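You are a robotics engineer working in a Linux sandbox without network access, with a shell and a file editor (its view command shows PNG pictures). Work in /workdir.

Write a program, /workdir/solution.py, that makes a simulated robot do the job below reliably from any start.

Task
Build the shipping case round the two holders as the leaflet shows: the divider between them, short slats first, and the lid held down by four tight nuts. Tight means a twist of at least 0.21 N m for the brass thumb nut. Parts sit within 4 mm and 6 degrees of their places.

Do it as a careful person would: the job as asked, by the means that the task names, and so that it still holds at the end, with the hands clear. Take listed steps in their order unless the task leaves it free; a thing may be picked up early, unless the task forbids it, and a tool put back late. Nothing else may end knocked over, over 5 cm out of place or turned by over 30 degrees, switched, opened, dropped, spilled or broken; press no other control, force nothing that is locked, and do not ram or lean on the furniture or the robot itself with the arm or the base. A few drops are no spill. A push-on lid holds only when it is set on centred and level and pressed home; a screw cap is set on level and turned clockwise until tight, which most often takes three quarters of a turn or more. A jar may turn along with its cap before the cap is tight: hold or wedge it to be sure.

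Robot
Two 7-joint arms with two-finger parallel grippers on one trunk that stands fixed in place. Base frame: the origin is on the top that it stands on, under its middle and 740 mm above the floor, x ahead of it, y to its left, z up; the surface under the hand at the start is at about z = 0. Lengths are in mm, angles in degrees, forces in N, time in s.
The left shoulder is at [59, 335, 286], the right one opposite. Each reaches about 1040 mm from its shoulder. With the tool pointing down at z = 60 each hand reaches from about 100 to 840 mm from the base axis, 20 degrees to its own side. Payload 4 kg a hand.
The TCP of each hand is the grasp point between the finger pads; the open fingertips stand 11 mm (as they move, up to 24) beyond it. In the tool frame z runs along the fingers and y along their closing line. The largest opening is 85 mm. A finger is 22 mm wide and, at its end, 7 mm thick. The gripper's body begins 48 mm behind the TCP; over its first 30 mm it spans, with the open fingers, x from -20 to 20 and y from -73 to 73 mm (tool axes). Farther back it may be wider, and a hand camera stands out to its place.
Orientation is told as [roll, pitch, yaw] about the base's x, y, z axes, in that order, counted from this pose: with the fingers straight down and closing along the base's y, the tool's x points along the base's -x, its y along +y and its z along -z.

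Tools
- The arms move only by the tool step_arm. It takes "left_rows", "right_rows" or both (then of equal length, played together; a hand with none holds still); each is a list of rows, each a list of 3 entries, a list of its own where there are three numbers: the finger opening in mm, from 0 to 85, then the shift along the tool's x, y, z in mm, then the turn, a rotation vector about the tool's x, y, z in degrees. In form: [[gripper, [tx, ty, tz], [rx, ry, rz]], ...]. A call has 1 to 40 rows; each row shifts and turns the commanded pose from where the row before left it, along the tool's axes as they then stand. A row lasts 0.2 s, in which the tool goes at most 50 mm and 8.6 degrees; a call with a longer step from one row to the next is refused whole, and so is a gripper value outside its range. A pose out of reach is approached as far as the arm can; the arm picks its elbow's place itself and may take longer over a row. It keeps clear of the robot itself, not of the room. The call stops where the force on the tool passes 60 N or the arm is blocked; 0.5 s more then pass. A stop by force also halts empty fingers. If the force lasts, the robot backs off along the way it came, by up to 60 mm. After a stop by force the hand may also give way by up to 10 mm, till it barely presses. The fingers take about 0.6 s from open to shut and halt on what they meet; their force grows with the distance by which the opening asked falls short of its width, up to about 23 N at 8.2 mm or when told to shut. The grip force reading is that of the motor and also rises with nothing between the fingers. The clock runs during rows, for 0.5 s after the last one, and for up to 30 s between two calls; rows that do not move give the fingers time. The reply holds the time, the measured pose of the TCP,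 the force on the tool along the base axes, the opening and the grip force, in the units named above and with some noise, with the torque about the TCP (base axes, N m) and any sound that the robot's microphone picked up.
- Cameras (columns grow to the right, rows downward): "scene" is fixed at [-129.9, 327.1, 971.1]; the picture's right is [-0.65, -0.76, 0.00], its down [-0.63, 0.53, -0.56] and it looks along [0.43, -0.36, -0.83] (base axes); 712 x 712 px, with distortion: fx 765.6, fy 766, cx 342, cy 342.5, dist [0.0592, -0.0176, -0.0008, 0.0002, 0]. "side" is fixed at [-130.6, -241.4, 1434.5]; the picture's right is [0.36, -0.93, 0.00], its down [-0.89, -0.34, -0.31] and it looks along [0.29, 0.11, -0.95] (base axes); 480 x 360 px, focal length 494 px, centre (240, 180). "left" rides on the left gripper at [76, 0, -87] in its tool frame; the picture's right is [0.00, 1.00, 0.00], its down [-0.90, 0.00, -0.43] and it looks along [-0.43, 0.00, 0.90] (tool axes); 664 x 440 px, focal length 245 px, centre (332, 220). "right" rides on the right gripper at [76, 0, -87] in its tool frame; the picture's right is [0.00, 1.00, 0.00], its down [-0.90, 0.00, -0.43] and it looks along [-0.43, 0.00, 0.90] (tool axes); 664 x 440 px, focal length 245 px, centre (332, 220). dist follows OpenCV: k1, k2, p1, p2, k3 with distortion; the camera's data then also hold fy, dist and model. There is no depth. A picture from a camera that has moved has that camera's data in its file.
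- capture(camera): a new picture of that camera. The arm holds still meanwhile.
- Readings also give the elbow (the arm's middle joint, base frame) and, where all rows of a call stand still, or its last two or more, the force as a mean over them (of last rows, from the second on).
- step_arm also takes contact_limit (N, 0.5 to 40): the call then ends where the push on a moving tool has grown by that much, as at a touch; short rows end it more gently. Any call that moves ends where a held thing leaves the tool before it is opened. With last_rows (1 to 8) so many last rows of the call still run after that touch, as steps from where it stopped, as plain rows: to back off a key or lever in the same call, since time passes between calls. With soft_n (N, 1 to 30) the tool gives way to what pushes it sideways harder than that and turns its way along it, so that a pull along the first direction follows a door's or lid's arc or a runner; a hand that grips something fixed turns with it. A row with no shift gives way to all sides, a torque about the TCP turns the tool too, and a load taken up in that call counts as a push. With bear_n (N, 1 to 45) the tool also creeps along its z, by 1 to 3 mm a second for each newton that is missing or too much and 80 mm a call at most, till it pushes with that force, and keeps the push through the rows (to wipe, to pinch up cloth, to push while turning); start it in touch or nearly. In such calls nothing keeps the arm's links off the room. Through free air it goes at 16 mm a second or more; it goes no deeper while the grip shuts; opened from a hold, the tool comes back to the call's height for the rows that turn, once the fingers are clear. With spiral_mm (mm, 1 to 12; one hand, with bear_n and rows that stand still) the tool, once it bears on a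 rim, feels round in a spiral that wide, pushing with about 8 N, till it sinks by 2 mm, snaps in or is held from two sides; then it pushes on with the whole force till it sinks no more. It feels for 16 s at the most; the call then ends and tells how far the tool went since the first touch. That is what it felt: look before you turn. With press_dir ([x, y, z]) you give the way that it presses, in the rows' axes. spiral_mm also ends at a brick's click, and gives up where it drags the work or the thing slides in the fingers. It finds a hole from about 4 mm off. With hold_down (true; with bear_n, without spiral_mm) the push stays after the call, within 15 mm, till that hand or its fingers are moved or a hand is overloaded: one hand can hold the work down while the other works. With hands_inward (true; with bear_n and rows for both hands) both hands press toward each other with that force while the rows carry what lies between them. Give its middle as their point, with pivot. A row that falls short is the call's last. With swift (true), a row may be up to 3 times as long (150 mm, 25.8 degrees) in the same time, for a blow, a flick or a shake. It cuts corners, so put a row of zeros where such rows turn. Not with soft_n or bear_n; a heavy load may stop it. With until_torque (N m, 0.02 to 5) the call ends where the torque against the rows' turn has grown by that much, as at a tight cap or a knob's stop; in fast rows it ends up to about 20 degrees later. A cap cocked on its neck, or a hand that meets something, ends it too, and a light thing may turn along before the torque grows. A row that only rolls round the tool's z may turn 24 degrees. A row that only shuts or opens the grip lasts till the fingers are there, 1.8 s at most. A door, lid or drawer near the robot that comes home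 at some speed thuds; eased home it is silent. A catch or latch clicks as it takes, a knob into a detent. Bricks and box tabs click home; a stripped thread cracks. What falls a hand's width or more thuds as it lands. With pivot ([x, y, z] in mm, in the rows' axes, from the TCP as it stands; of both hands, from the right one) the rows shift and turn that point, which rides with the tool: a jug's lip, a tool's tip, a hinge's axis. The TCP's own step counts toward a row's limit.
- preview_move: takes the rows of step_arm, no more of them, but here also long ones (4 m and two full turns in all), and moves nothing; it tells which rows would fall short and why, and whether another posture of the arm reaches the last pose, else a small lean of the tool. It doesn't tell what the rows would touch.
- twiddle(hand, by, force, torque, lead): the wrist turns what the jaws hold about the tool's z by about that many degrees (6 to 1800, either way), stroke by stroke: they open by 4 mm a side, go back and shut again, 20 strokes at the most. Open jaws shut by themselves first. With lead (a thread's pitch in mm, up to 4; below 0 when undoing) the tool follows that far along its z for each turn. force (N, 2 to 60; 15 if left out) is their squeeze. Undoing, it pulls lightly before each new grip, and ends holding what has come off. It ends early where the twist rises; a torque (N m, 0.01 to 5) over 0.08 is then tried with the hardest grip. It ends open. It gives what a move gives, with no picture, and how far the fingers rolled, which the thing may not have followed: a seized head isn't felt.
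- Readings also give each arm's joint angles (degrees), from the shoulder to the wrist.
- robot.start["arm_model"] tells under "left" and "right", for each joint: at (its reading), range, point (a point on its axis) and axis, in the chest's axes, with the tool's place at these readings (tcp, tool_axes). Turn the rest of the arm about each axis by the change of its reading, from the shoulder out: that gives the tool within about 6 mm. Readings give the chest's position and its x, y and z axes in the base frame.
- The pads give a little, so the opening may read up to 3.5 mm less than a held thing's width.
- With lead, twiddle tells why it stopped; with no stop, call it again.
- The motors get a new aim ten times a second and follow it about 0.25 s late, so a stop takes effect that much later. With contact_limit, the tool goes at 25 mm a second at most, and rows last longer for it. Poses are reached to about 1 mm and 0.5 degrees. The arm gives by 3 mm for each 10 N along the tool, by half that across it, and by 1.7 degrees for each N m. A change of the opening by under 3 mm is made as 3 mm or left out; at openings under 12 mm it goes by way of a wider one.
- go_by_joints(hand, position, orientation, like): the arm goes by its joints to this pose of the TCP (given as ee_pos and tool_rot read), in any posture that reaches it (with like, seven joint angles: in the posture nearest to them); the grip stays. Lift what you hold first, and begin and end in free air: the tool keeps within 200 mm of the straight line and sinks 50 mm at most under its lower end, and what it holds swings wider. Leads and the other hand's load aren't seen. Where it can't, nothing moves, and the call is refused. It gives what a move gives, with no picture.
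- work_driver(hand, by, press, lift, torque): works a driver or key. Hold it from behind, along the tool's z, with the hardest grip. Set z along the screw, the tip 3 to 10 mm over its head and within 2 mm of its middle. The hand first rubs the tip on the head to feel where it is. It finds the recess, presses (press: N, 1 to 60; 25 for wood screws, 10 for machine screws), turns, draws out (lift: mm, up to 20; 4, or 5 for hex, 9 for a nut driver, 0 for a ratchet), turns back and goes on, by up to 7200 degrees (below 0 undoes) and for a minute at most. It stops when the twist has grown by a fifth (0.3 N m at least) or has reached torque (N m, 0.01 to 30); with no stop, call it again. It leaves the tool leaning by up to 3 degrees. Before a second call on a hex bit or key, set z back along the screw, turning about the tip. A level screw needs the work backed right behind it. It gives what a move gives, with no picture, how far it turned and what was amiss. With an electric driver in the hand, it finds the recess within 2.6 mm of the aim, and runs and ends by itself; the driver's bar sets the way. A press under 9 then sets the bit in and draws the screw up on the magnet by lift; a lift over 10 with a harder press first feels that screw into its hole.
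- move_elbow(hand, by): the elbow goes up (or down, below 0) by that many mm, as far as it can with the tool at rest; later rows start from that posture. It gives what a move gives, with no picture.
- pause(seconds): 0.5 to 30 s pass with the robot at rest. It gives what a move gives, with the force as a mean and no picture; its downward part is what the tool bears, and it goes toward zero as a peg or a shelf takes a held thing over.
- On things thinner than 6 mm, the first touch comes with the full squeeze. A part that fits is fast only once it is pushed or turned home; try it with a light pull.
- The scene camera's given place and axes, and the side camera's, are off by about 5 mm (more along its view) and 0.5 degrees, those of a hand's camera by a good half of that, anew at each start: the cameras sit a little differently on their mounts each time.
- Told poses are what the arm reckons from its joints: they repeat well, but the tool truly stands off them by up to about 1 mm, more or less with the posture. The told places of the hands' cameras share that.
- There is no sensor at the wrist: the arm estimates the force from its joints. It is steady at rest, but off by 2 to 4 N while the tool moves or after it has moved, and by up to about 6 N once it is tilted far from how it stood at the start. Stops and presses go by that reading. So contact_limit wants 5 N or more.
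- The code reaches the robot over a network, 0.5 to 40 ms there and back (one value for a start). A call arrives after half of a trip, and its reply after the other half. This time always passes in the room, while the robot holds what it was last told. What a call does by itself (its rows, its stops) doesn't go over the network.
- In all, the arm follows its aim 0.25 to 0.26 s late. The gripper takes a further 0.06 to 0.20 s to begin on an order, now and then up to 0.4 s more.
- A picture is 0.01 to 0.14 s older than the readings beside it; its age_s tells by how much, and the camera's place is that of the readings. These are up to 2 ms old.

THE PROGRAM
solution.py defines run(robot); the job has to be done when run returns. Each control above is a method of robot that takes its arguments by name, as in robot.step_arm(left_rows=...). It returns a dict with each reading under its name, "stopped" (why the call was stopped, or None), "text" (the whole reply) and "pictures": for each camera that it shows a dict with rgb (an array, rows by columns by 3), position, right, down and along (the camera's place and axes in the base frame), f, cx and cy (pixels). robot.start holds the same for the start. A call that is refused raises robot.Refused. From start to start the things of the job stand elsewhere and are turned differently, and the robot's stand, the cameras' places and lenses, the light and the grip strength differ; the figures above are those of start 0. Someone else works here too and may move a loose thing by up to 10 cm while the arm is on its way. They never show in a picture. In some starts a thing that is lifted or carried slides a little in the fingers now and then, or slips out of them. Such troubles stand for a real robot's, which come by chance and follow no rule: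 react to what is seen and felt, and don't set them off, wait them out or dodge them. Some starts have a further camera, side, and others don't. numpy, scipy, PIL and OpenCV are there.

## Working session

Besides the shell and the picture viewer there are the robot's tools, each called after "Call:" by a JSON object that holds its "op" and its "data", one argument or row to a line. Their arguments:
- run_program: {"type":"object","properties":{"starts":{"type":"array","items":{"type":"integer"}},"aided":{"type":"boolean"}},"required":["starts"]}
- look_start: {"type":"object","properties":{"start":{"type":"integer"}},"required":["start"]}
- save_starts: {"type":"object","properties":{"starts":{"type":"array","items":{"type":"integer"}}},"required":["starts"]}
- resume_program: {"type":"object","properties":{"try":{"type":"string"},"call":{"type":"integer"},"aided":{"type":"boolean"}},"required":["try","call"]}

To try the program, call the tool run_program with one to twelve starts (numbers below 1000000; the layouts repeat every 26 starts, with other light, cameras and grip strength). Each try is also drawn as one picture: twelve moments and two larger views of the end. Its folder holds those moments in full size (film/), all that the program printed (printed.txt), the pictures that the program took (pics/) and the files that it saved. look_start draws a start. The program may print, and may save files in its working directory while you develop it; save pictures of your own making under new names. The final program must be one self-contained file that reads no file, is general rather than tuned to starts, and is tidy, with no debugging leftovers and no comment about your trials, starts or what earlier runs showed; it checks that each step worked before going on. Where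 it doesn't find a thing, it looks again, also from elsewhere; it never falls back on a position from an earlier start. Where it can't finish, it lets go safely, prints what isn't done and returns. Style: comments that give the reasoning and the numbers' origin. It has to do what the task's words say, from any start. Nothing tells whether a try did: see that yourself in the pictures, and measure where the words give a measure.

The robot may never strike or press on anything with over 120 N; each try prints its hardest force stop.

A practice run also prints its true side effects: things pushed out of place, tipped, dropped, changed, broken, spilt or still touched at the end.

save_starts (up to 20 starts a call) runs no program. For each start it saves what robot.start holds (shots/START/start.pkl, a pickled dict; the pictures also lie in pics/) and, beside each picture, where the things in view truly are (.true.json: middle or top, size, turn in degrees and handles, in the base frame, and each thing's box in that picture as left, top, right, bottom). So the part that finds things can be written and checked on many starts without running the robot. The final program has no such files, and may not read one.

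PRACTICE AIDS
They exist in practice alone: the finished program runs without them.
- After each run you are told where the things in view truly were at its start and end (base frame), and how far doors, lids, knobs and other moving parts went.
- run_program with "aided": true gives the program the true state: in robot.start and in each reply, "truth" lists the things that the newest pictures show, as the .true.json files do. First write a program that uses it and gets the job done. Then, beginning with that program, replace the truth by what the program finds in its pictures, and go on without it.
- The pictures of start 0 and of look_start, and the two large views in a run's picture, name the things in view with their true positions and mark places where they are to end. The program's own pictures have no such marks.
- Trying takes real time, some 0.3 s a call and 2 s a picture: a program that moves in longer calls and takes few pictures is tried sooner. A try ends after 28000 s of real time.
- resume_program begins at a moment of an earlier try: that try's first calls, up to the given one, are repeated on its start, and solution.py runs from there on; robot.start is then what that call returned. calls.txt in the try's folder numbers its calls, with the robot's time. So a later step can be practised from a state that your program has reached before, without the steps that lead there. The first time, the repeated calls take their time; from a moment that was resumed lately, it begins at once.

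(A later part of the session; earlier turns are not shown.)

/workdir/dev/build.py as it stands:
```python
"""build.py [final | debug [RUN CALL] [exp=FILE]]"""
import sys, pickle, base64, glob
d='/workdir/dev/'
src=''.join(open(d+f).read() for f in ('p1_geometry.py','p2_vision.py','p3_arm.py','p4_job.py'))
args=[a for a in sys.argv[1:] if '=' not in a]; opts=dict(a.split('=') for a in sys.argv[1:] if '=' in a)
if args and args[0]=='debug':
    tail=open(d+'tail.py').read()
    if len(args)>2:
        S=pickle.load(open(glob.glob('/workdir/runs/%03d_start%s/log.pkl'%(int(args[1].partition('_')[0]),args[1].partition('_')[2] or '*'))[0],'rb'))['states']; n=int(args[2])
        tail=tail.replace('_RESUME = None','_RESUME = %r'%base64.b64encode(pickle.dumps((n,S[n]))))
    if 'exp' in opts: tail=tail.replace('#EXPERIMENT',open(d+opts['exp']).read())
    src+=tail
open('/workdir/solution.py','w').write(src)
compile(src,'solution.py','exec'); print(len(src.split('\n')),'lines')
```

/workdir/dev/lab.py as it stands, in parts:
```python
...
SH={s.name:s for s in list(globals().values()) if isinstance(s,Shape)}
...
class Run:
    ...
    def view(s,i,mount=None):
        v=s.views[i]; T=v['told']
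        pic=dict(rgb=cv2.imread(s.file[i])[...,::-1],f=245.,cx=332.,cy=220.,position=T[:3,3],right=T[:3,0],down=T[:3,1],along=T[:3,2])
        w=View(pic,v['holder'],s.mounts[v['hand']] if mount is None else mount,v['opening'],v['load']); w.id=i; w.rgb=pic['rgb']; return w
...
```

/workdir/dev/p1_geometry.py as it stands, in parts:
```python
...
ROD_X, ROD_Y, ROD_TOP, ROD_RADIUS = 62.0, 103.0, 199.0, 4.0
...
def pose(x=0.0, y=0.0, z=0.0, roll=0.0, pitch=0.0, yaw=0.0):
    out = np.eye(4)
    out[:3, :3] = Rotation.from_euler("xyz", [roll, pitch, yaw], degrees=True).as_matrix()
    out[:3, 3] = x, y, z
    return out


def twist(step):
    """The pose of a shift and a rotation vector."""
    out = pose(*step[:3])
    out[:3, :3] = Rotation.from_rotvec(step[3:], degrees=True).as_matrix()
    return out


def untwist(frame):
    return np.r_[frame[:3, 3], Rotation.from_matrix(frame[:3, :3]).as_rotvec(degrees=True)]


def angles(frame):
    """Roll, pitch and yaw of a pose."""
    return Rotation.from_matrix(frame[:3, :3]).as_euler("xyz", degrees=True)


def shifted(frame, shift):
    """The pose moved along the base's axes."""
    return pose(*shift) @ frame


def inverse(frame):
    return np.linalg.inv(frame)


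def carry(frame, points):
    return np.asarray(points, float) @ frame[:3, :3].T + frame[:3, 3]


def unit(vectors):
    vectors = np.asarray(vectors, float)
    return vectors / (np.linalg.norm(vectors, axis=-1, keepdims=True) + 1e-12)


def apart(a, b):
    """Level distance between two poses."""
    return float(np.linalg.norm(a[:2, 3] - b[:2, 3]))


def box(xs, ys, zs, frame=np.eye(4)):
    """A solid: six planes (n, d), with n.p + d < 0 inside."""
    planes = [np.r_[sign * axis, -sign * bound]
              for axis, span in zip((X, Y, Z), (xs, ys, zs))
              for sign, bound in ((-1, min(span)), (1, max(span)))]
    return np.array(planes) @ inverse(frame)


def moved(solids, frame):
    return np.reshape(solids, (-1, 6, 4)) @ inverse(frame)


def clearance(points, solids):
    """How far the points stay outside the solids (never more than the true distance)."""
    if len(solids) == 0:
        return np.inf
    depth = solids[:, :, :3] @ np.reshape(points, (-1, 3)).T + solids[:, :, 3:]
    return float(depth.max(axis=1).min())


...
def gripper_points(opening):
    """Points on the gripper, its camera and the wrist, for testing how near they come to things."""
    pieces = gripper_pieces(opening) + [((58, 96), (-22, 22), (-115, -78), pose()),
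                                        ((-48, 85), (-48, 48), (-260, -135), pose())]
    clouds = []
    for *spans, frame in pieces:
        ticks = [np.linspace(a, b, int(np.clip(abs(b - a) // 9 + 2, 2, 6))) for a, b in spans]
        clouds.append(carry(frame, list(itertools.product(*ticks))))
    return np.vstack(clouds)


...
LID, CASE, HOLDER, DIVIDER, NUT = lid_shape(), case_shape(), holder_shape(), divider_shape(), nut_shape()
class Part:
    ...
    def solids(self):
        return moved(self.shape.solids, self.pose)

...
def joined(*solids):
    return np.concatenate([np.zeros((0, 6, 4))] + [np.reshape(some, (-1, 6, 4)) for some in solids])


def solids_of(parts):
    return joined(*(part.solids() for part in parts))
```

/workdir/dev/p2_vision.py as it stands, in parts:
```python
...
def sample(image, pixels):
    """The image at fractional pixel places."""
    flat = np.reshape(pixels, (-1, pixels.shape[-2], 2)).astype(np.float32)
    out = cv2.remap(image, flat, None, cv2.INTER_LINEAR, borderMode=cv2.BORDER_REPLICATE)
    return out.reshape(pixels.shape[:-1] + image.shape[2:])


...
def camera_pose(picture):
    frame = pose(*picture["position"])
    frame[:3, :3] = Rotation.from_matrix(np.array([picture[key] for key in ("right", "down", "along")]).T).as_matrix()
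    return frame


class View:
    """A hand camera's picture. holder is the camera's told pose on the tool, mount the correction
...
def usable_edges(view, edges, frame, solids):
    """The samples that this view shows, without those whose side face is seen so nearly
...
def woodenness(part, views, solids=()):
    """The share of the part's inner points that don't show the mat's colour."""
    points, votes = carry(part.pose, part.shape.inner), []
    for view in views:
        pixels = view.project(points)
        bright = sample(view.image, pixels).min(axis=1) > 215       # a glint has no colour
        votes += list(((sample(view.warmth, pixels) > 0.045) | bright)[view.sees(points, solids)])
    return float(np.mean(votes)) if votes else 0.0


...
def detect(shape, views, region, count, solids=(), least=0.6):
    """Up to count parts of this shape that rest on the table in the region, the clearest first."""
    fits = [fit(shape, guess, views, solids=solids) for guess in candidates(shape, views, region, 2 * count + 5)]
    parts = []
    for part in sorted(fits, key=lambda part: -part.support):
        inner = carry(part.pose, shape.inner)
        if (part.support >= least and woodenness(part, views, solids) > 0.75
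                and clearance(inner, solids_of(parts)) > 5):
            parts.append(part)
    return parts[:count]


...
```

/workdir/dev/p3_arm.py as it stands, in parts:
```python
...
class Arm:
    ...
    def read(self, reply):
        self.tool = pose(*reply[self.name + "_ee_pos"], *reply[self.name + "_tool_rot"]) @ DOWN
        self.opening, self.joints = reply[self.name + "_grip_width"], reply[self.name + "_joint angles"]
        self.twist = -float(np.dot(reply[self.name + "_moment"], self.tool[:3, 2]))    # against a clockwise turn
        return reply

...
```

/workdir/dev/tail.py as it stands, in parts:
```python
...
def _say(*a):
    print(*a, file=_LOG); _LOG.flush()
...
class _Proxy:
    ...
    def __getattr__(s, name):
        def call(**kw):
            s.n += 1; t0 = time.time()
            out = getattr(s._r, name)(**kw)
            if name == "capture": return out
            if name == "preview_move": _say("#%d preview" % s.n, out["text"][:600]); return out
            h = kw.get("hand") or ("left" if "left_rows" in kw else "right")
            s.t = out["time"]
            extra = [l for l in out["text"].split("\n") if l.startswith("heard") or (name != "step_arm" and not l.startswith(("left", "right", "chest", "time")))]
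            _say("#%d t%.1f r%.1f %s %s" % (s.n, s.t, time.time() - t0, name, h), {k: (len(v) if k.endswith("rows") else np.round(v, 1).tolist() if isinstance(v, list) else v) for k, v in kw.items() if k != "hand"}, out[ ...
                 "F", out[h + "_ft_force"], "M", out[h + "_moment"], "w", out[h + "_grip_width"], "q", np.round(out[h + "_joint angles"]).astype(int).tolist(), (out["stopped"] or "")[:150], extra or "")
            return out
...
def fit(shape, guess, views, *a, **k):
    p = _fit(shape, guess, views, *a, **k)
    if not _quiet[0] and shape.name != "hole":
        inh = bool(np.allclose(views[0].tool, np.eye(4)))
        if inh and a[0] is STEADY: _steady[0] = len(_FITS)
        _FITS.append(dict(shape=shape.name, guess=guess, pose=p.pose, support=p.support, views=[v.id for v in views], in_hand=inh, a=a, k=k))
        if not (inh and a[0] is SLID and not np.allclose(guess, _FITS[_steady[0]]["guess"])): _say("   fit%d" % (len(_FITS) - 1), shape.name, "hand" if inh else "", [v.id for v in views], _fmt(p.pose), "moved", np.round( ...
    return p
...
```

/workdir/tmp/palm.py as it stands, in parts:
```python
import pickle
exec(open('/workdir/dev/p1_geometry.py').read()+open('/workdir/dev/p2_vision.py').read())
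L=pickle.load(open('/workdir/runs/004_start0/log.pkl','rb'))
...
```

View /workdir/tmp/a.jpg

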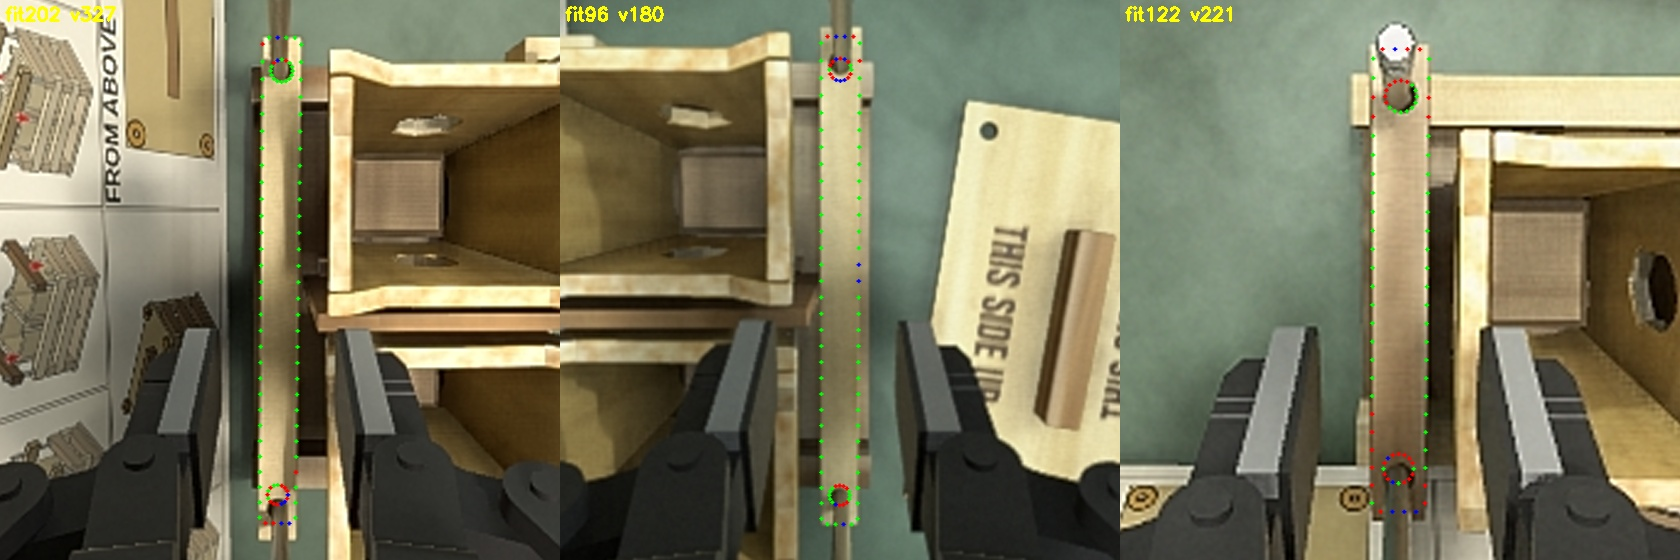

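```bash
cd /workdir && python3 - <<'E'
exec(open('dev/lab.py').read().split("if __name__")[0])
for run,n in (('17_2',6),('17_5',6),('17_5',8)):
    R=Run(run); ks=[k for k,f in enumerate(R.fits) if f['a'] and tuple(f['a'][0])==(1.5,1.5,1,.5,.5,1)]; k=ks[n]; f=R.fits[k]
    later=[g for g in R.fits[k:] if g['shape']=='case'][:8]
    for g in later[1::2]:
        vs=[R.view(i) for i in g['views']]
        ps=[fit(SH[f['shape']],shifted(f['guess'],dz*Z)@pose(pitch=p),vs,(1.5,1.5,8,1,4,1),f['a'][1],reaches=(4,2.5,1.5,1.5)) for dz,p in ((0,0),(7,3),(7,-3),(7,0))]
        p=max(ps,key=lambda p:p.support); print(run,g['views'],untwist(inverse(f['guess'])@p.pose),round(p.support,2))
E
W=170 dev/lg 17_2 "fit202 " 4 0 1
```

```text
17_2 [339, 341] [-1.71 -0.18  8.65 -0.01  3.53 -0.59] 0.82
17_2 [359, 361] [-0.79 -0.32  9.72  0.04 -1.31 -1.09] 0.42
17_2 [380, 382] [-0.15 -0.39  1.08  0.07  1.72 -0.08] 0.6
17_2 [401, 403] [ 0.89 -1.01  4.45  0.2  -1.6  -0.4 ] 0.58
17_5 [192, 194] [ 2.53 -0.3  -2.99  0.07  0.3  -0.04] 0.81
17_5 [212, 214] [-0.2  -0.62  8.38  0.13  5.29  0.33] 0.7
17_5 [234, 236] [-3.04 -1.48  8.87  0.31  3.69  0.46] 0.55
17_5 [255, 257] [-0.94  0.87 -3.22 -0.14 -2.33 -0.79] 0.57
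17_5 [234, 236] [-0.44  0.4  12.47  0.06  3.4   0.35] 0.85
17_5 [255, 257] [ 0.24  0.48  2.78 -0.08 -1.61 -0.07] 0.61
17_5 [276, 278] [ 0.64  0.8   7.88 -0.24  4.37  0.17] 0.4
17_5 [328, 330] [-0.73  1.12  4.42 -0.21  1.38 -0.35] 0.61
   fit201 long slat hand [324] (-6.0 0.7 30.5 | -179.9 -19.8 -0.0) moved [0.0, 0.1, -1.2, -0.0, -0.4, 0.0] s0.98
   misfit 0.92 [167.9 168.7]
#325 t548.7 left {1} [467.2, 94.4, 198.7] [0.4, 19.9, 89.9] F [-1.7, 1.7, 0.3] w 25.9 q [-3, 27, -29, 100, -7, 48, 72]  ['heard: thud']
#326 t549.5 left {1} [467.7, 95.0, 243.4] [0.3, 19.9, 89.9] F [-1.4, -0.1, 0.3] w 25.9 q [-4, 24, -30, 96, -8, 56, 71]  
   fit202 long slat  [327] (466.2 90.0 39.6 | -0.3 0.1 -90.7) moved [0.3, 0.1, 0.1, -0.0, 0.1, -0.6] s0.49
```

```bash
cd /workdir && cp -r dev /tmp/dev_backup_$(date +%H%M) && cat > dev/p3_arm.py <<'E'


# ---------------------------------------------------------------- moving

DOWN = pose(pitch=180)                  # the tool's axes at roll, pitch and yaw zero
UPPER_ARM, FOREARM, WRIST = 421.0, 314.0, 310.0     # from the arm model; the last one ends at the TCP
TRAVEL_Z = ROD_TOP + 18                 # nothing on the table is taller than the rods
TOUCH = 8                               # N; the force reading is off by up to 4 N in motion


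class Trouble(Exception):
    """A step didn't go as planned. It may be tried again after a new look."""


class Arm:
    """One hand: where it is, what it holds, and how to move it and look with it."""

    def __init__(self, robot, name):
        self.robot, self.name, self.side = robot, name, 1 if name == "left" else -1
        start = robot.start
        self.shoulder = np.add(start["chest position"], start["arm_model"][name]["point"][1])
        self.read(start)
        self.grip = float(np.clip(self.opening, 0, 85))
        self.holder = inverse(self.tool) @ camera_pose(start["pictures"][name])
        self.mount, self.calibrated = np.zeros(6), False
        self.load = None                # the part in the fingers, with its pose in the tool frame
        self.keep_out = joined()        # the solids that stand higher than the rods

    def read(self, reply):
        self.tool = pose(*reply[self.name + "_ee_pos"], *reply[self.name + "_tool_rot"]) @ DOWN
        self.opening, self.joints = reply[self.name + "_grip_width"], reply[self.name + "_joint angles"]
        self.twist = -float(np.dot(reply[self.name + "_moment"], self.tool[:3, 2]))    # against a clockwise turn
        return reply

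    def look(self):
        picture = self.robot.capture(camera=self.name)["pictures"][self.name]
        return View(picture, self.holder, self.mount, self.opening, self.load.solids() if self.load else ())

    # ---- what the arm can reach

    def middle_yaw(self, tool):
        """The middle of the last joint's range lies 140 degrees round from the arm's own direction."""
        x, y, _ = carry(tool, -WRIST * Z) - self.shoulder
        return np.degrees(np.arctan2(y, x)) + 140 * self.side

    def yaw(self, tool):
        """The tool's yaw, counted within that range, so that no move winds past the joint's stop."""
        middle = self.middle_yaw(tool)
        return middle + (angles(tool @ DOWN)[2] - middle + 180) % 360 - 180

    def polar(self, tool):
        """The wrist's distance and bearing from the shoulder, seen from above; the TCP's height;
        and the tool's roll, pitch and yaw."""
        x, y, _ = carry(tool, -WRIST * Z) - self.shoulder
        return np.r_[np.hypot(x, y), np.degrees(np.arctan2(y, x)), tool[2, 3], angles(tool @ DOWN)[:2], self.yaw(tool)]

    def from_polar(self, distance, bearing, z, *turn):
        tool = pose(0, 0, z, *turn) @ DOWN
        wrist = self.shoulder + carry(pose(yaw=bearing), distance * X)
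        return shifted(tool, (wrist + WRIST * tool[:3, 2]) * (1, 1, 0))

    def strain(self, tool):
        """How near the pose is to the joints' limits; it is in reach below 1. The elbow's range
        keeps the wrist 243 to 734 mm from the shoulder, and the wrist bends by up to 117 degrees."""
        line = carry(tool, -WRIST * Z) - self.shoulder
        length, out = np.linalg.norm(line), unit(line)
        cosine = np.clip((FOREARM ** 2 + length ** 2 - UPPER_ARM ** 2) / (2 * FOREARM * length), -1, 1)
        forearm = out * cosine - unit(Z - out[2] * out) * np.sqrt(1 - cosine ** 2)
        bend = np.degrees(np.arccos(forearm @ tool[:3, 2]))
        return max(abs(length - 488) / 236, bend / 112, abs(self.yaw(tool) - self.middle_yaw(tool)) / 176)

    def bulk(self):
        """Points on the hand and its load, in the tool frame."""
        points = gripper_points(round(self.opening))
        if self.load is None:
            return points
        shape = self.load.shape
        return np.vstack([points, carry(self.load.pose, np.vstack([shape.feet, shape.edges[::3, :3]]))])

    def aloft(self, tool):
        """The pose raised until fingers and load clear everything on the table."""
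        return shifted(tool, max(TRAVEL_Z - carry(tool, self.bulk())[:, 2].min(), 0) * Z)

    # ---- rows

    def between(self, start, end, shares):
        """Poses on the way from start to end, on an arc round the shoulder."""
        a, b = self.polar(start), self.polar(end)
        return [self.from_polar(*(a + share * (b - a))) for share in shares]

    def rows(self, way, step):
        """Rows along the poses, with a half step at each end for a gentle start and stop."""
        rows = []
        for start, end in itertools.pairwise(way):
            eighths = [untwist(inverse(a) @ b) for a, b in itertools.pairwise(self.between(start, end, np.arange(9) / 8))]
            count = int(np.ceil(8 * (np.linalg.norm(np.reshape(eighths, (8, 2, 3)), axis=2) / (step, 8.2)).max()))
            shares = [0, 1] if count < 2 else np.clip((np.arange(count + 2) - 0.5) / count, 0, 1)
            for a, b in itertools.pairwise(self.between(start, end, shares)):
                row = untwist(inverse(a) @ b)
                rows.append([self.grip, row[:3].tolist(), row[3:].tolist()])
        return rows

    def send(self, rows, **options):
        for first in range(0, len(rows), 40):
            reply = self.read(self.robot.step_arm(**{self.name + "_rows": rows[first:first + 40]}, **options))
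            if self.load and self.opening < self.load.shape.width - 4:
                name, self.load = self.load.shape.name, None
                raise Trouble(f"the {name} slipped out of the fingers")
            if reply["stopped"]:
                return reply["stopped"]
        return None

    def play(self, rows, **options):
        """Plays the rows; gives the reason if the tool didn't get to their end. Rows are always
        counted from the measured pose, so the joints' lag doesn't add up from move to move."""
        aim = functools.reduce(np.matmul, (twist(np.r_[shift, turn]) for _, shift, turn in rows), self.tool)
        stopped = self.send(rows, **options)
        miss = untwist(inverse(aim) @ self.tool)
        if stopped or (np.linalg.norm(miss[:3]) < 10 and np.linalg.norm(miss[3:]) < 3):
            return stopped
        self.send(self.rows([aim, self.tool], 47))      # only a stop calls the commanded pose back by itself
        return "out of reach"

    # ---- moves

    def move(self, *targets):
        """Through free air."""
        stopped = self.play(self.rows([self.tool, *targets], 47))
        if stopped:
            raise Trouble(f"the {self.name} hand didn't get where it was sent: {stopped}")

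    def feel(self, target, force=TOUCH):
        """Slowly toward the target; True if a touch ended the move."""
        return self.play(self.rows([self.tool, target], 5), contact_limit=force) is not None

    def set_grip(self, opening):
        self.grip = float(opening)
        self.play([[self.grip, [0, 0, 0], [0, 0, 0]]])

    def roll(self, turn, lead=0.0, **options):
        """Turns the tool about its own z, following a thread of that lead; True if it was stopped."""
        count = int(abs(turn) // 23.9) + 1
        return self.play([[self.grip, [0, 0, lead * turn / 360 / count], [0, 0, turn / count]]] * count,
                         **options) is not None

    def route(self, start, end):
        """The way between two raised poses. The upper arm stands upright with the wrist some 270 mm
        from the shoulder; a turn made there winds the shoulder up, and swings the load against the
        arm's column. So wide turns are made farther out, as far as there is room."""
        a, b = self.polar(start), self.polar(end)
        ways = [[start, end]] if np.abs(a - b)[[1, 5]].max() < 30 else []
        for distance, lift in itertools.product((430, 380, 330), (0, 70)):
            ways.append([start, *(self.from_polar(max(p[0], distance), p[1], p[2] + lift, *p[3:]) for p in (a, b)), end])
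        bulk = self.bulk()

        def room(tools):
            return min(min(clearance(carry(tool, bulk), self.keep_out), 30) - 300 * max(self.strain(tool) - 1, 0)
                       for tool in tools)

        enough, rooms = room([start, end]) - 3, []
        for way in ways:
            rooms.append(room([tool for leg in itertools.pairwise(way) for tool in self.between(*leg, np.arange(16) / 16)]))
            if rooms[-1] > enough:
                break
        return ways[np.argmax(rooms)]

    def travel(self, target):
        """Up, across and down to the target."""
        if self.wound_up():
            self.unwind()
        way = [self.tool, *self.route(self.aloft(self.tool), self.aloft(target)), target]
        self.move(*(a for before, a in itertools.pairwise(way[:-1]) if differ(a, before) and differ(a, target)), target)

    def park(self):
        """To its own side, clear of where the other hand works."""
        rest = pose(420, 500 * self.side, 300, yaw=40 * self.side) @ DOWN
        if apart(self.tool, rest) > 30:
            self.travel(rest)

    # ---- the posture

    def last_joint(self, tool):
        """About where the last joint stands at that pose in the usual posture."""
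        return 20 - self.side * (self.yaw(tool) - self.middle_yaw(tool))

    def wound_up(self):
        """The arm picks its own elbow, and may come to stand with its shoulder turned half round, or
        with its wrist on the far side of the last joint's stop."""
        first, second, third, *_, last = self.joints
        return second < -15 or max(abs(first), abs(third)) > 145 or abs(last - self.last_joint(self.tool)) > 180

    def unwind(self):
        """Back to the usual posture. With the upper arm upright the first and third joints turn about
        the same line, so there they can be turned back without the hand swinging far."""
        _, bearing, *_, yaw = self.polar(self.tool)
        self.play(self.rows([self.tool, self.aloft(self.tool), self.from_polar(330, bearing, 430, 0, 0, yaw)], 47))
        target = self.from_polar(350, bearing, 430, 0, 0, bearing + 90 * self.side)
        try:
            self.read(self.robot.move_elbow(hand=self.name, by=100))
            self.read(self.robot.go_by_joints(
                hand=self.name, position=target[:3, 3].tolist(), orientation=angles(target @ DOWN).tolist(),
                like=[float(-bearing * self.side), 5, 0, 80, 0, 95, float(self.last_joint(target))]))
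        except self.robot.Refused as refusal:
            print(f"The {self.name} arm keeps its posture: {refusal}")
E
python3 - <<'E'
import re
p='/workdir/dev/p1_geometry.py'; s=open(p).read()
s=s.replace('''def box(xs, ys, zs''','''def differ(a, b):
    """Whether two poses are more than 4 mm or 4 degrees apart."""
    return np.abs(untwist(inverse(a) @ b)).max() > 4


def box(xs, ys, zs''')
s=s.replace("int(np.clip(abs(b - a) // 9 + 2, 2, 6))","int(np.clip(abs(b - a) // 9 + 2, 3, 6))")
open(p,'w').write(s)
p='/workdir/dev/p2_vision.py'; s=open(p).read()
s=s.replace("bright = sample(view.image, pixels).min(axis=1) > 215       # a glint has no colour","bright = sample(view.image, pixels)[:, 0] > 225         # where the red is clipped, the colour is lost")
s=s.replace("""                and clearance(inner, solids_of(parts)) > 5):""","""                and clearance(inner, solids_of(parts)) > 5 and clearance(inner, joined(solids)) > 1):""")
open(p,'w').write(s)
p='/workdir/dev/tail.py'; s=open(p).read()
s=s.replace("""            out = getattr(s._r, name)(**kw)
""","""            try: out = getattr(s._r, name)(**kw)
            except s.Refused as e: _say("#%d REFUSED %s" % (s.n, name), str(e)[:300]); raise
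""")
open(p,'w').write(s)
E
cat > dev/e2.py <<'E'
def experiment(job):
    for arm in job.arms:
        _say("wound", arm.name, arm.wound_up())
        arm.park()
    arm = job.arms[0]
    # tour: from an inward-swivelled pose over the case to picks beside the shoulder and back
    for there in ((203,-450,245,0,20,-13),(192,-216,245,0,27,3),(198,-458,247,0,34,20)):
        arm.travel(pose(385,109,245,0,27,-177)@DOWN)
        arm.travel(pose(*there)@DOWN)
        arm.move(shifted(arm.tool,-20*Z))
    arm.park()
E
python3 dev/build.py debug exp=e2.py
```

```text
1339 lines
```

Call:
{"op": "run_program", "data": {
  "starts": [8,1]
}}

```text
start 8: the program ran to its end; ended at 58 s after 15 calls; force stops 0; side effects: none; picture: runs/018_start8/film.png
truly, at the start (base frame, mm): case floor middle [405.0, -10.0, 99.0], turned -90.0 degrees; short slat middle [190.0, -185.0, 14.0], turned 3.0 degrees; short slat middle [225.0, -235.0, 14.0], turned 4.0 degrees; long slat middle [273.0, 164.0, 14.0], turned 12.0 degrees; long slat middle [310.0, 226.0, 14.0], turned 0.0 degrees; short slat middle [230.0, -301.0, 14.0], turned 5.0 degrees; short slat middle [262.0, -345.0, 14.0], turned 0.0 degrees; long slat middle [298.0, 274.0, 14.0], turned -4.0 degrees; long slat middle [282.0, 320.0, 14.0], turned 1.0 degrees; short slat middle [180.0, -391.0, 14.0], turned -7.0 degrees; short slat middle [280.0, -484.0, 14.0], turned 10.0 degrees; long slat middle [276.0, 380.0, 14.0], turned 1.0 degrees; long slat middle [293.0, 468.0, 14.0], turned -6.0 degrees; waxed holder middle [416.0, -251.0, 79.0], turned -86.0 degrees; waxed holder middle [550.0, -377.0, 79.0], turned -116.0 degrees; card divider middle [468.0, 263.0, 76.0], turned -94.0 degrees
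truly, at the end (base frame, mm): case floor middle [405.0, -10.0, 99.0], turned -90.0 degrees; short slat middle [190.0, -185.0, 14.0], turned 3.0 degrees; short slat middle [225.0, -235.0, 14.0], turned 4.0 degrees; long slat middle [273.0, 164.0, 14.0], turned 12.0 degrees; long slat middle [310.0, 226.0, 14.0], turned 0.0 degrees; short slat middle [230.0, -301.0, 14.0], turned 5.0 degrees; short slat middle [262.0, -345.0, 14.0], turned 0.0 degrees; long slat middle [298.0, 274.0, 14.0], turned -4.0 degrees; long slat middle [282.0, 320.0, 14.0], turned 1.0 degrees; short slat middle [180.0, -391.0, 14.0], turned -7.0 degrees; short slat middle [280.0, -484.0, 14.0], turned 10.0 degrees; long slat middle [276.0, 380.0, 14.0], turned 1.0 degrees; long slat middle [293.0, 468.0, 14.0], turned -6.0 degrees; waxed holder middle [416.0, -251.0, 79.0], turned -86.0 degrees; waxed holder middle [550.0, -377.0, 79.0], turned -116.0 degrees; card divider middle [468.0, 263.0, 76.0], turned -94.0 degrees
end: real 68 s, robot 58 s, 15 calls, 20 steps left

start 1: the program ran to its end; ended at 66 s after 15 calls; force stops 0; side effects: none; picture: runs/018_start1/film.png
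truly, at the start (base frame, mm): case floor middle [398.0, 6.0, 99.0], turned -87.0 degrees; short slat middle [204.0, -176.0, 14.0], turned -19.0 degrees; short slat middle [248.0, -253.0, 14.0], turned 1.0 degrees; long slat middle [225.0, 176.0, 14.0], turned -2.0 degrees; long slat middle [275.0, 230.0, 14.0], turned -3.0 degrees; short slat middle [238.0, -294.0, 14.0], turned 4.0 degrees; short slat middle [218.0, -345.0, 14.0], turned -1.0 degrees; long slat middle [306.0, 272.0, 14.0], turned -1.0 degrees; long slat middle [272.0, 323.0, 14.0], turned 0.0 degrees; short slat middle [213.0, -386.0, 14.0], turned 0.0 degrees; short slat middle [197.0, -449.0, 14.0], turned -13.0 degrees; long slat middle [282.0, 372.0, 14.0], turned 0.0 degrees; long slat middle [204.0, 421.0, 14.0], turned 5.0 degrees; waxed holder middle [407.0, -243.0, 79.0], turned -76.0 degrees; waxed holder middle [532.0, -362.0, 79.0], turned -93.0 degrees; card divider middle [468.0, 262.0, 76.0], turned -87.0 degrees
truly, at the end (base frame, mm): case floor middle [398.0, 6.0, 99.0], turned -87.0 degrees; short slat middle [204.0, -176.0, 14.0], turned -19.0 degrees; short slat middle [248.0, -253.0, 14.0], turned 1.0 degrees; long slat middle [225.0, 176.0, 14.0], turned -2.0 degrees; long slat middle [275.0, 230.0, 14.0], turned -3.0 degrees; short slat middle [238.0, -294.0, 14.0], turned 4.0 degrees; short slat middle [218.0, -345.0, 14.0], turned -1.0 degrees; long slat middle [306.0, 272.0, 14.0], turned -1.0 degrees; long slat middle [272.0, 323.0, 14.0], turned 0.0 degrees; short slat middle [213.0, -386.0, 14.0], turned 0.0 degrees; short slat middle [197.0, -449.0, 14.0], turned -13.0 degrees; long slat middle [282.0, 372.0, 14.0], turned 0.0 degrees; long slat middle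 [204.0, 421.0, 14.0], turned 5.0 degrees; waxed holder middle [407.0, -243.0, 79.0], turned -76.0 degrees; waxed holder middle [532.0, -362.0, 79.0], turned -93.0 degrees; card divider middle [468.0, 262.0, 76.0], turned -87.0 degrees
end: real 72 s, robot 66 s, 15 calls, 20 steps left
```

```bash
cd /workdir && for s in 8 1; do W=230 dev/lg 18_$s "" 0 0 | sed -E "s/ F \[[^]]*\]//; s/'position.*'like'/like/"; done
```

```text
wound right False
#1 t3.2 right {13} [420.1, -499.9, 299.9] [0.2, -0.2, -40.2] w 85.3 q [-43, 14, -22, 92, 5, 74, 160]  
wound left True
#2 t4.9 left {5} [393.5, 349.1, 430.4] [0.0, -0.1, 0.1] w 85.3 q [114, -34, 69, 82, 33, 108, 142]  
#3 t6.7 move_elbow left {'by': 100} [393.5, 349.5, 430.4] [0.1, -0.1, 0.2] w 85.3 q [101, -13, 88, 83, 14, 98, 168]  
#4 t12.6 go_by_joints left {like: [-3.8, 5.0, 0.0, 80.0, 0.0, 95.0, 70.0]} [414.2, 351.0, 430.0] [0.2, 0.1, 93.5] w 85.3 q [-17, 7, -16, 77,
#5 t15.7 left {12} [419.1, 499.8, 300.3] [-0.1, -0.2, 40.4] w 85.3 q [-42, 14, -20, 92, 5, 74, 160]  
#6 t20.6 right {21} [383.6, 108.1, 244.7] [-0.3, 26.8, -177.0] w 85.3 q [100, 33, 53, 92, -7, 49, -49]  
#7 t27.1 right {29} [202.6, -449.3, 248.2] [-0.3, 20.0, -13.3] w 85.3 q [-99, 24, -89, 118, 22, 84, 166]  
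#8 t27.9 right {1} [202.9, -448.6, 228.5] [-0.2, 20.1, -13.3] w 85.3 q [-96, 28, -89, 120, 25, 82, 160]  
#9 t34.2 right {29} [381.7, 108.7, 244.2] [0.2, 27.2, -176.7] w 85.3 q [88, 28, 32, 91, 11, 50, -64]  
#10 t40.2 right {27} [192.6, -215.2, 244.6] [0.1, 27.1, 3.1] w 85.3 q [-23, 12, -54, 118, -4, 78, 152]  
#11 t40.9 right {1} [193.0, -215.0, 225.0] [0.0, 27.4, 3.1] w 85.3 q [-21, 15, -54, 120, -2, 74, 150]  
#12 t47.1 right {28} [384.9, 108.2, 245.4] [0.0, 27.3, -177.1] w 85.3 q [88, 28, 32, 91, 11, 50, -64]  
#13 t53.7 right {30} [198.8, -457.7, 247.0] [-0.1, 33.9, 20.2] w 85.3 q [-71, 43, -94, 119, 34, 104, 159]  
#14 t54.4 right {1} [198.9, -457.5, 227.0] [0.1, 34.2, 20.3] w 85.3 q [-69, 45, -91, 121, 35, 101, 157]  
#15 t58.4 right {16} [419.7, -500.6, 300.6] [0.0, -0.3, -40.2] w 85.3 q [-75, 35, -83, 91, 35, 85, 130]  
== call 15 real 68s: end
wound right False
#1 t3.5 right {14} [419.3, -500.6, 300.3] [0.0, 0.0, -39.7] w 85.1 q [-15, 13, 13, 93, -3, 74, 169]  
wound left True
#2 t5.1 left {5} [386.7, 392.8, 430.3] [0.0, -0.1, -0.3] w 85.1 q [51, 3, 67, 83, -2, 96, -164]  
#3 t5.9 move_elbow left {'by': 100} [387.0, 393.0, 430.2] [0.0, 0.0, -0.2] w 85.1 q [51, 3, 67, 83, -3, 96, -164]  
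#4 t19.3 go_by_joints left {like: [-10.1, 5.0, 0.0, 80.0, 0.0, 95.0, 70.0]} [406.8, 396.4, 429.6] [0.1, -0.3, 100.3] w 85.1 q [-22, 6, -13,
#5 t22.4 left {13} [420.0, 499.4, 299.6] [-0.3, -0.3, 39.7] w 85.1 q [-45, 15, -25, 92, 6, 74, 159]  
#6 t27.2 right {21} [388.4, 109.0, 245.3] [-0.1, 27.1, -177.4] w 85.1 q [107, 41, 70, 91, -24, 53, -35]  
#7 t34.1 right {29} [203.2, -449.9, 246.1] [-0.2, 20.0, -13.2] w 85.1 q [-98, 25, -89, 118, 22, 84, 165]  
#8 t34.9 right {1} [203.9, -448.9, 225.8] [0.0, 20.2, -13.2] w 85.1 q [-95, 29, -88, 121, 25, 82, 160]  
#9 t41.4 right {30} [382.3, 109.0, 244.2] [0.0, 27.5, -176.7] w 85.1 q [88, 28, 32, 92, 12, 49, -65]  
#10 t47.6 right {27} [192.2, -215.6, 246.5] [-0.1, 27.2, 2.9] w 85.1 q [-24, 12, -55, 118, -4, 79, 152]  
#11 t48.3 right {1} [192.0, -215.6, 226.2] [-0.2, 27.4, 2.9] w 85.1 q [-22, 15, -54, 120, -2, 75, 150]  
#12 t54.8 right {28} [385.6, 108.1, 246.2] [-0.3, 26.9, -177.1] w 85.1 q [87, 28, 32, 91, 10, 50, -63]  
#13 t61.4 right {30} [196.8, -457.4, 247.9] [-0.4, 33.9, 19.7] w 85.1 q [-72, 42, -93, 119, 33, 103, 160]  
#14 t62.1 right {1} [197.1, -457.3, 227.5] [-0.2, 34.1, 19.7] w 85.1 q [-70, 44, -91, 121, 35, 100, 158]  
#15 t65.9 right {16} [419.6, -500.3, 300.4] [0.3, -0.2, -40.0] w 85.1 q [-75, 34, -82, 91, 34, 84, 131]  
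== call 15 real 72s: end
```

```bash
cd /workdir && cat > dev/t5.py <<'E'
exec(open('dev/lab.py').read().split("if __name__")[0])
for run in sys.argv[1:]:
    R=Run(run); out=[]
    for k,f in enumerate(R.fits):
        if f['a'] and tuple(f['a'][0])==(1.5,1.5,1,.5,.5,1):
            vid=[g for g in R.fits[:k] if g['in_hand']][-1]['views'][0]; c=[g for g in R.fits[:k] if g['shape']=='case'][-1]
            v=R.view(vid); S=f['a'][1]
            n=len(usable_edges(v,CASE.edges,c['pose'],S))
            p=fit(CASE,c['pose'],[v],(1,1,.3,.1,.1,.5),S,reaches=(2.5,1.5,1.5))
            alt=[fit(CASE,shifted(c['pose'],d),[v],(1,1,.3,.1,.1,.5),moved(S,pose(*d)),reaches=(2.5,1.5,1.5)).support for d in ((8,0,0),(0,8,0),(-25,20,0))]
            out.append('%s n%d %.2f d%.1f (%.2f)'%(f['shape'][:2],n,p.support,apart(p.pose,c['pose']),max(alt)))
    print(run,' | '.join(out))
E
python3 dev/t5.py 17_2 17_4 17_5
```

```text
17_2 di n287 0.82 d0.5 (0.49) | ho n230 0.82 d0.3 (0.39) | ho n171 0.73 d0.7 (0.43) | sh n84 0.80 d0.3 (0.56) | sh n77 0.88 d0.4 (0.57) | lo n63 0.95 d0.3 (0.44) | lo n65 0.86 d0.6 (0.24) | sh n53 0.70 d0.1 (0.45) | sh n43 0.81 d0.3 (0.33) | lo n63 0.97 d0.1 (0.38) | lo n60 0.95 d0.3 (0.33) | sh n34 0.71 d0.1 (0.41) | sh n24 0.62 d0.1 (0.42) | lo n54 0.78 d0.1 (0.30) | lo n6 0.00 d0.0 (0.69) | li n48 0.83 d0.2 (0.25)
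17_4 di n280 0.86 d0.9 (0.44) | ho n213 0.83 d0.6 (0.34) | ho n173 0.80 d0.6 (0.42) | sh n88 0.91 d0.6 (0.69) | sh n59 0.85 d0.2 (0.49) | lo n61 0.89 d0.1 (0.24) | lo n63 0.94 d0.3 (0.32) | sh n52 0.81 d0.2 (0.32) | sh n47 0.68 d0.1 (0.49) | lo n63 0.89 d0.4 (0.26) | lo n58 0.93 d0.2 (0.39) | sh n39 0.82 d0.1 (0.32) | sh n24 0.67 d0.4 (0.32) | lo n52 0.92 d0.2 (0.32) | lo n6 0.00 d0.0 (0.65) | li n50 0.86 d0.5 (0.32)
17_5 di n269 0.86 d1.1 (0.49) | ho n213 0.79 d0.2 (0.34) | ho n178 0.87 d0.5 (0.44) | sh n94 0.88 d0.2 (0.62) | sh n88 0.82 d0.2 (0.66) | lo n59 0.86 d0.4 (0.34) | lo n61 0.84 d0.3 (0.23) | sh n62 0.85 d0.2 (0.52) | sh n50 0.76 d0.2 (0.51) | lo n61 0.87 d0.3 (0.34) | lo n59 0.80 d0.2 (0.35) | sh n40 0.78 d0.2 (0.38) | sh n26 0.65 d0.2 (0.35) | lo n54 0.89 d0.3 (0.33) | lo n46 0.85 d0.2 (0.35) | li n52 0.88 d0.2 (0.27)
```

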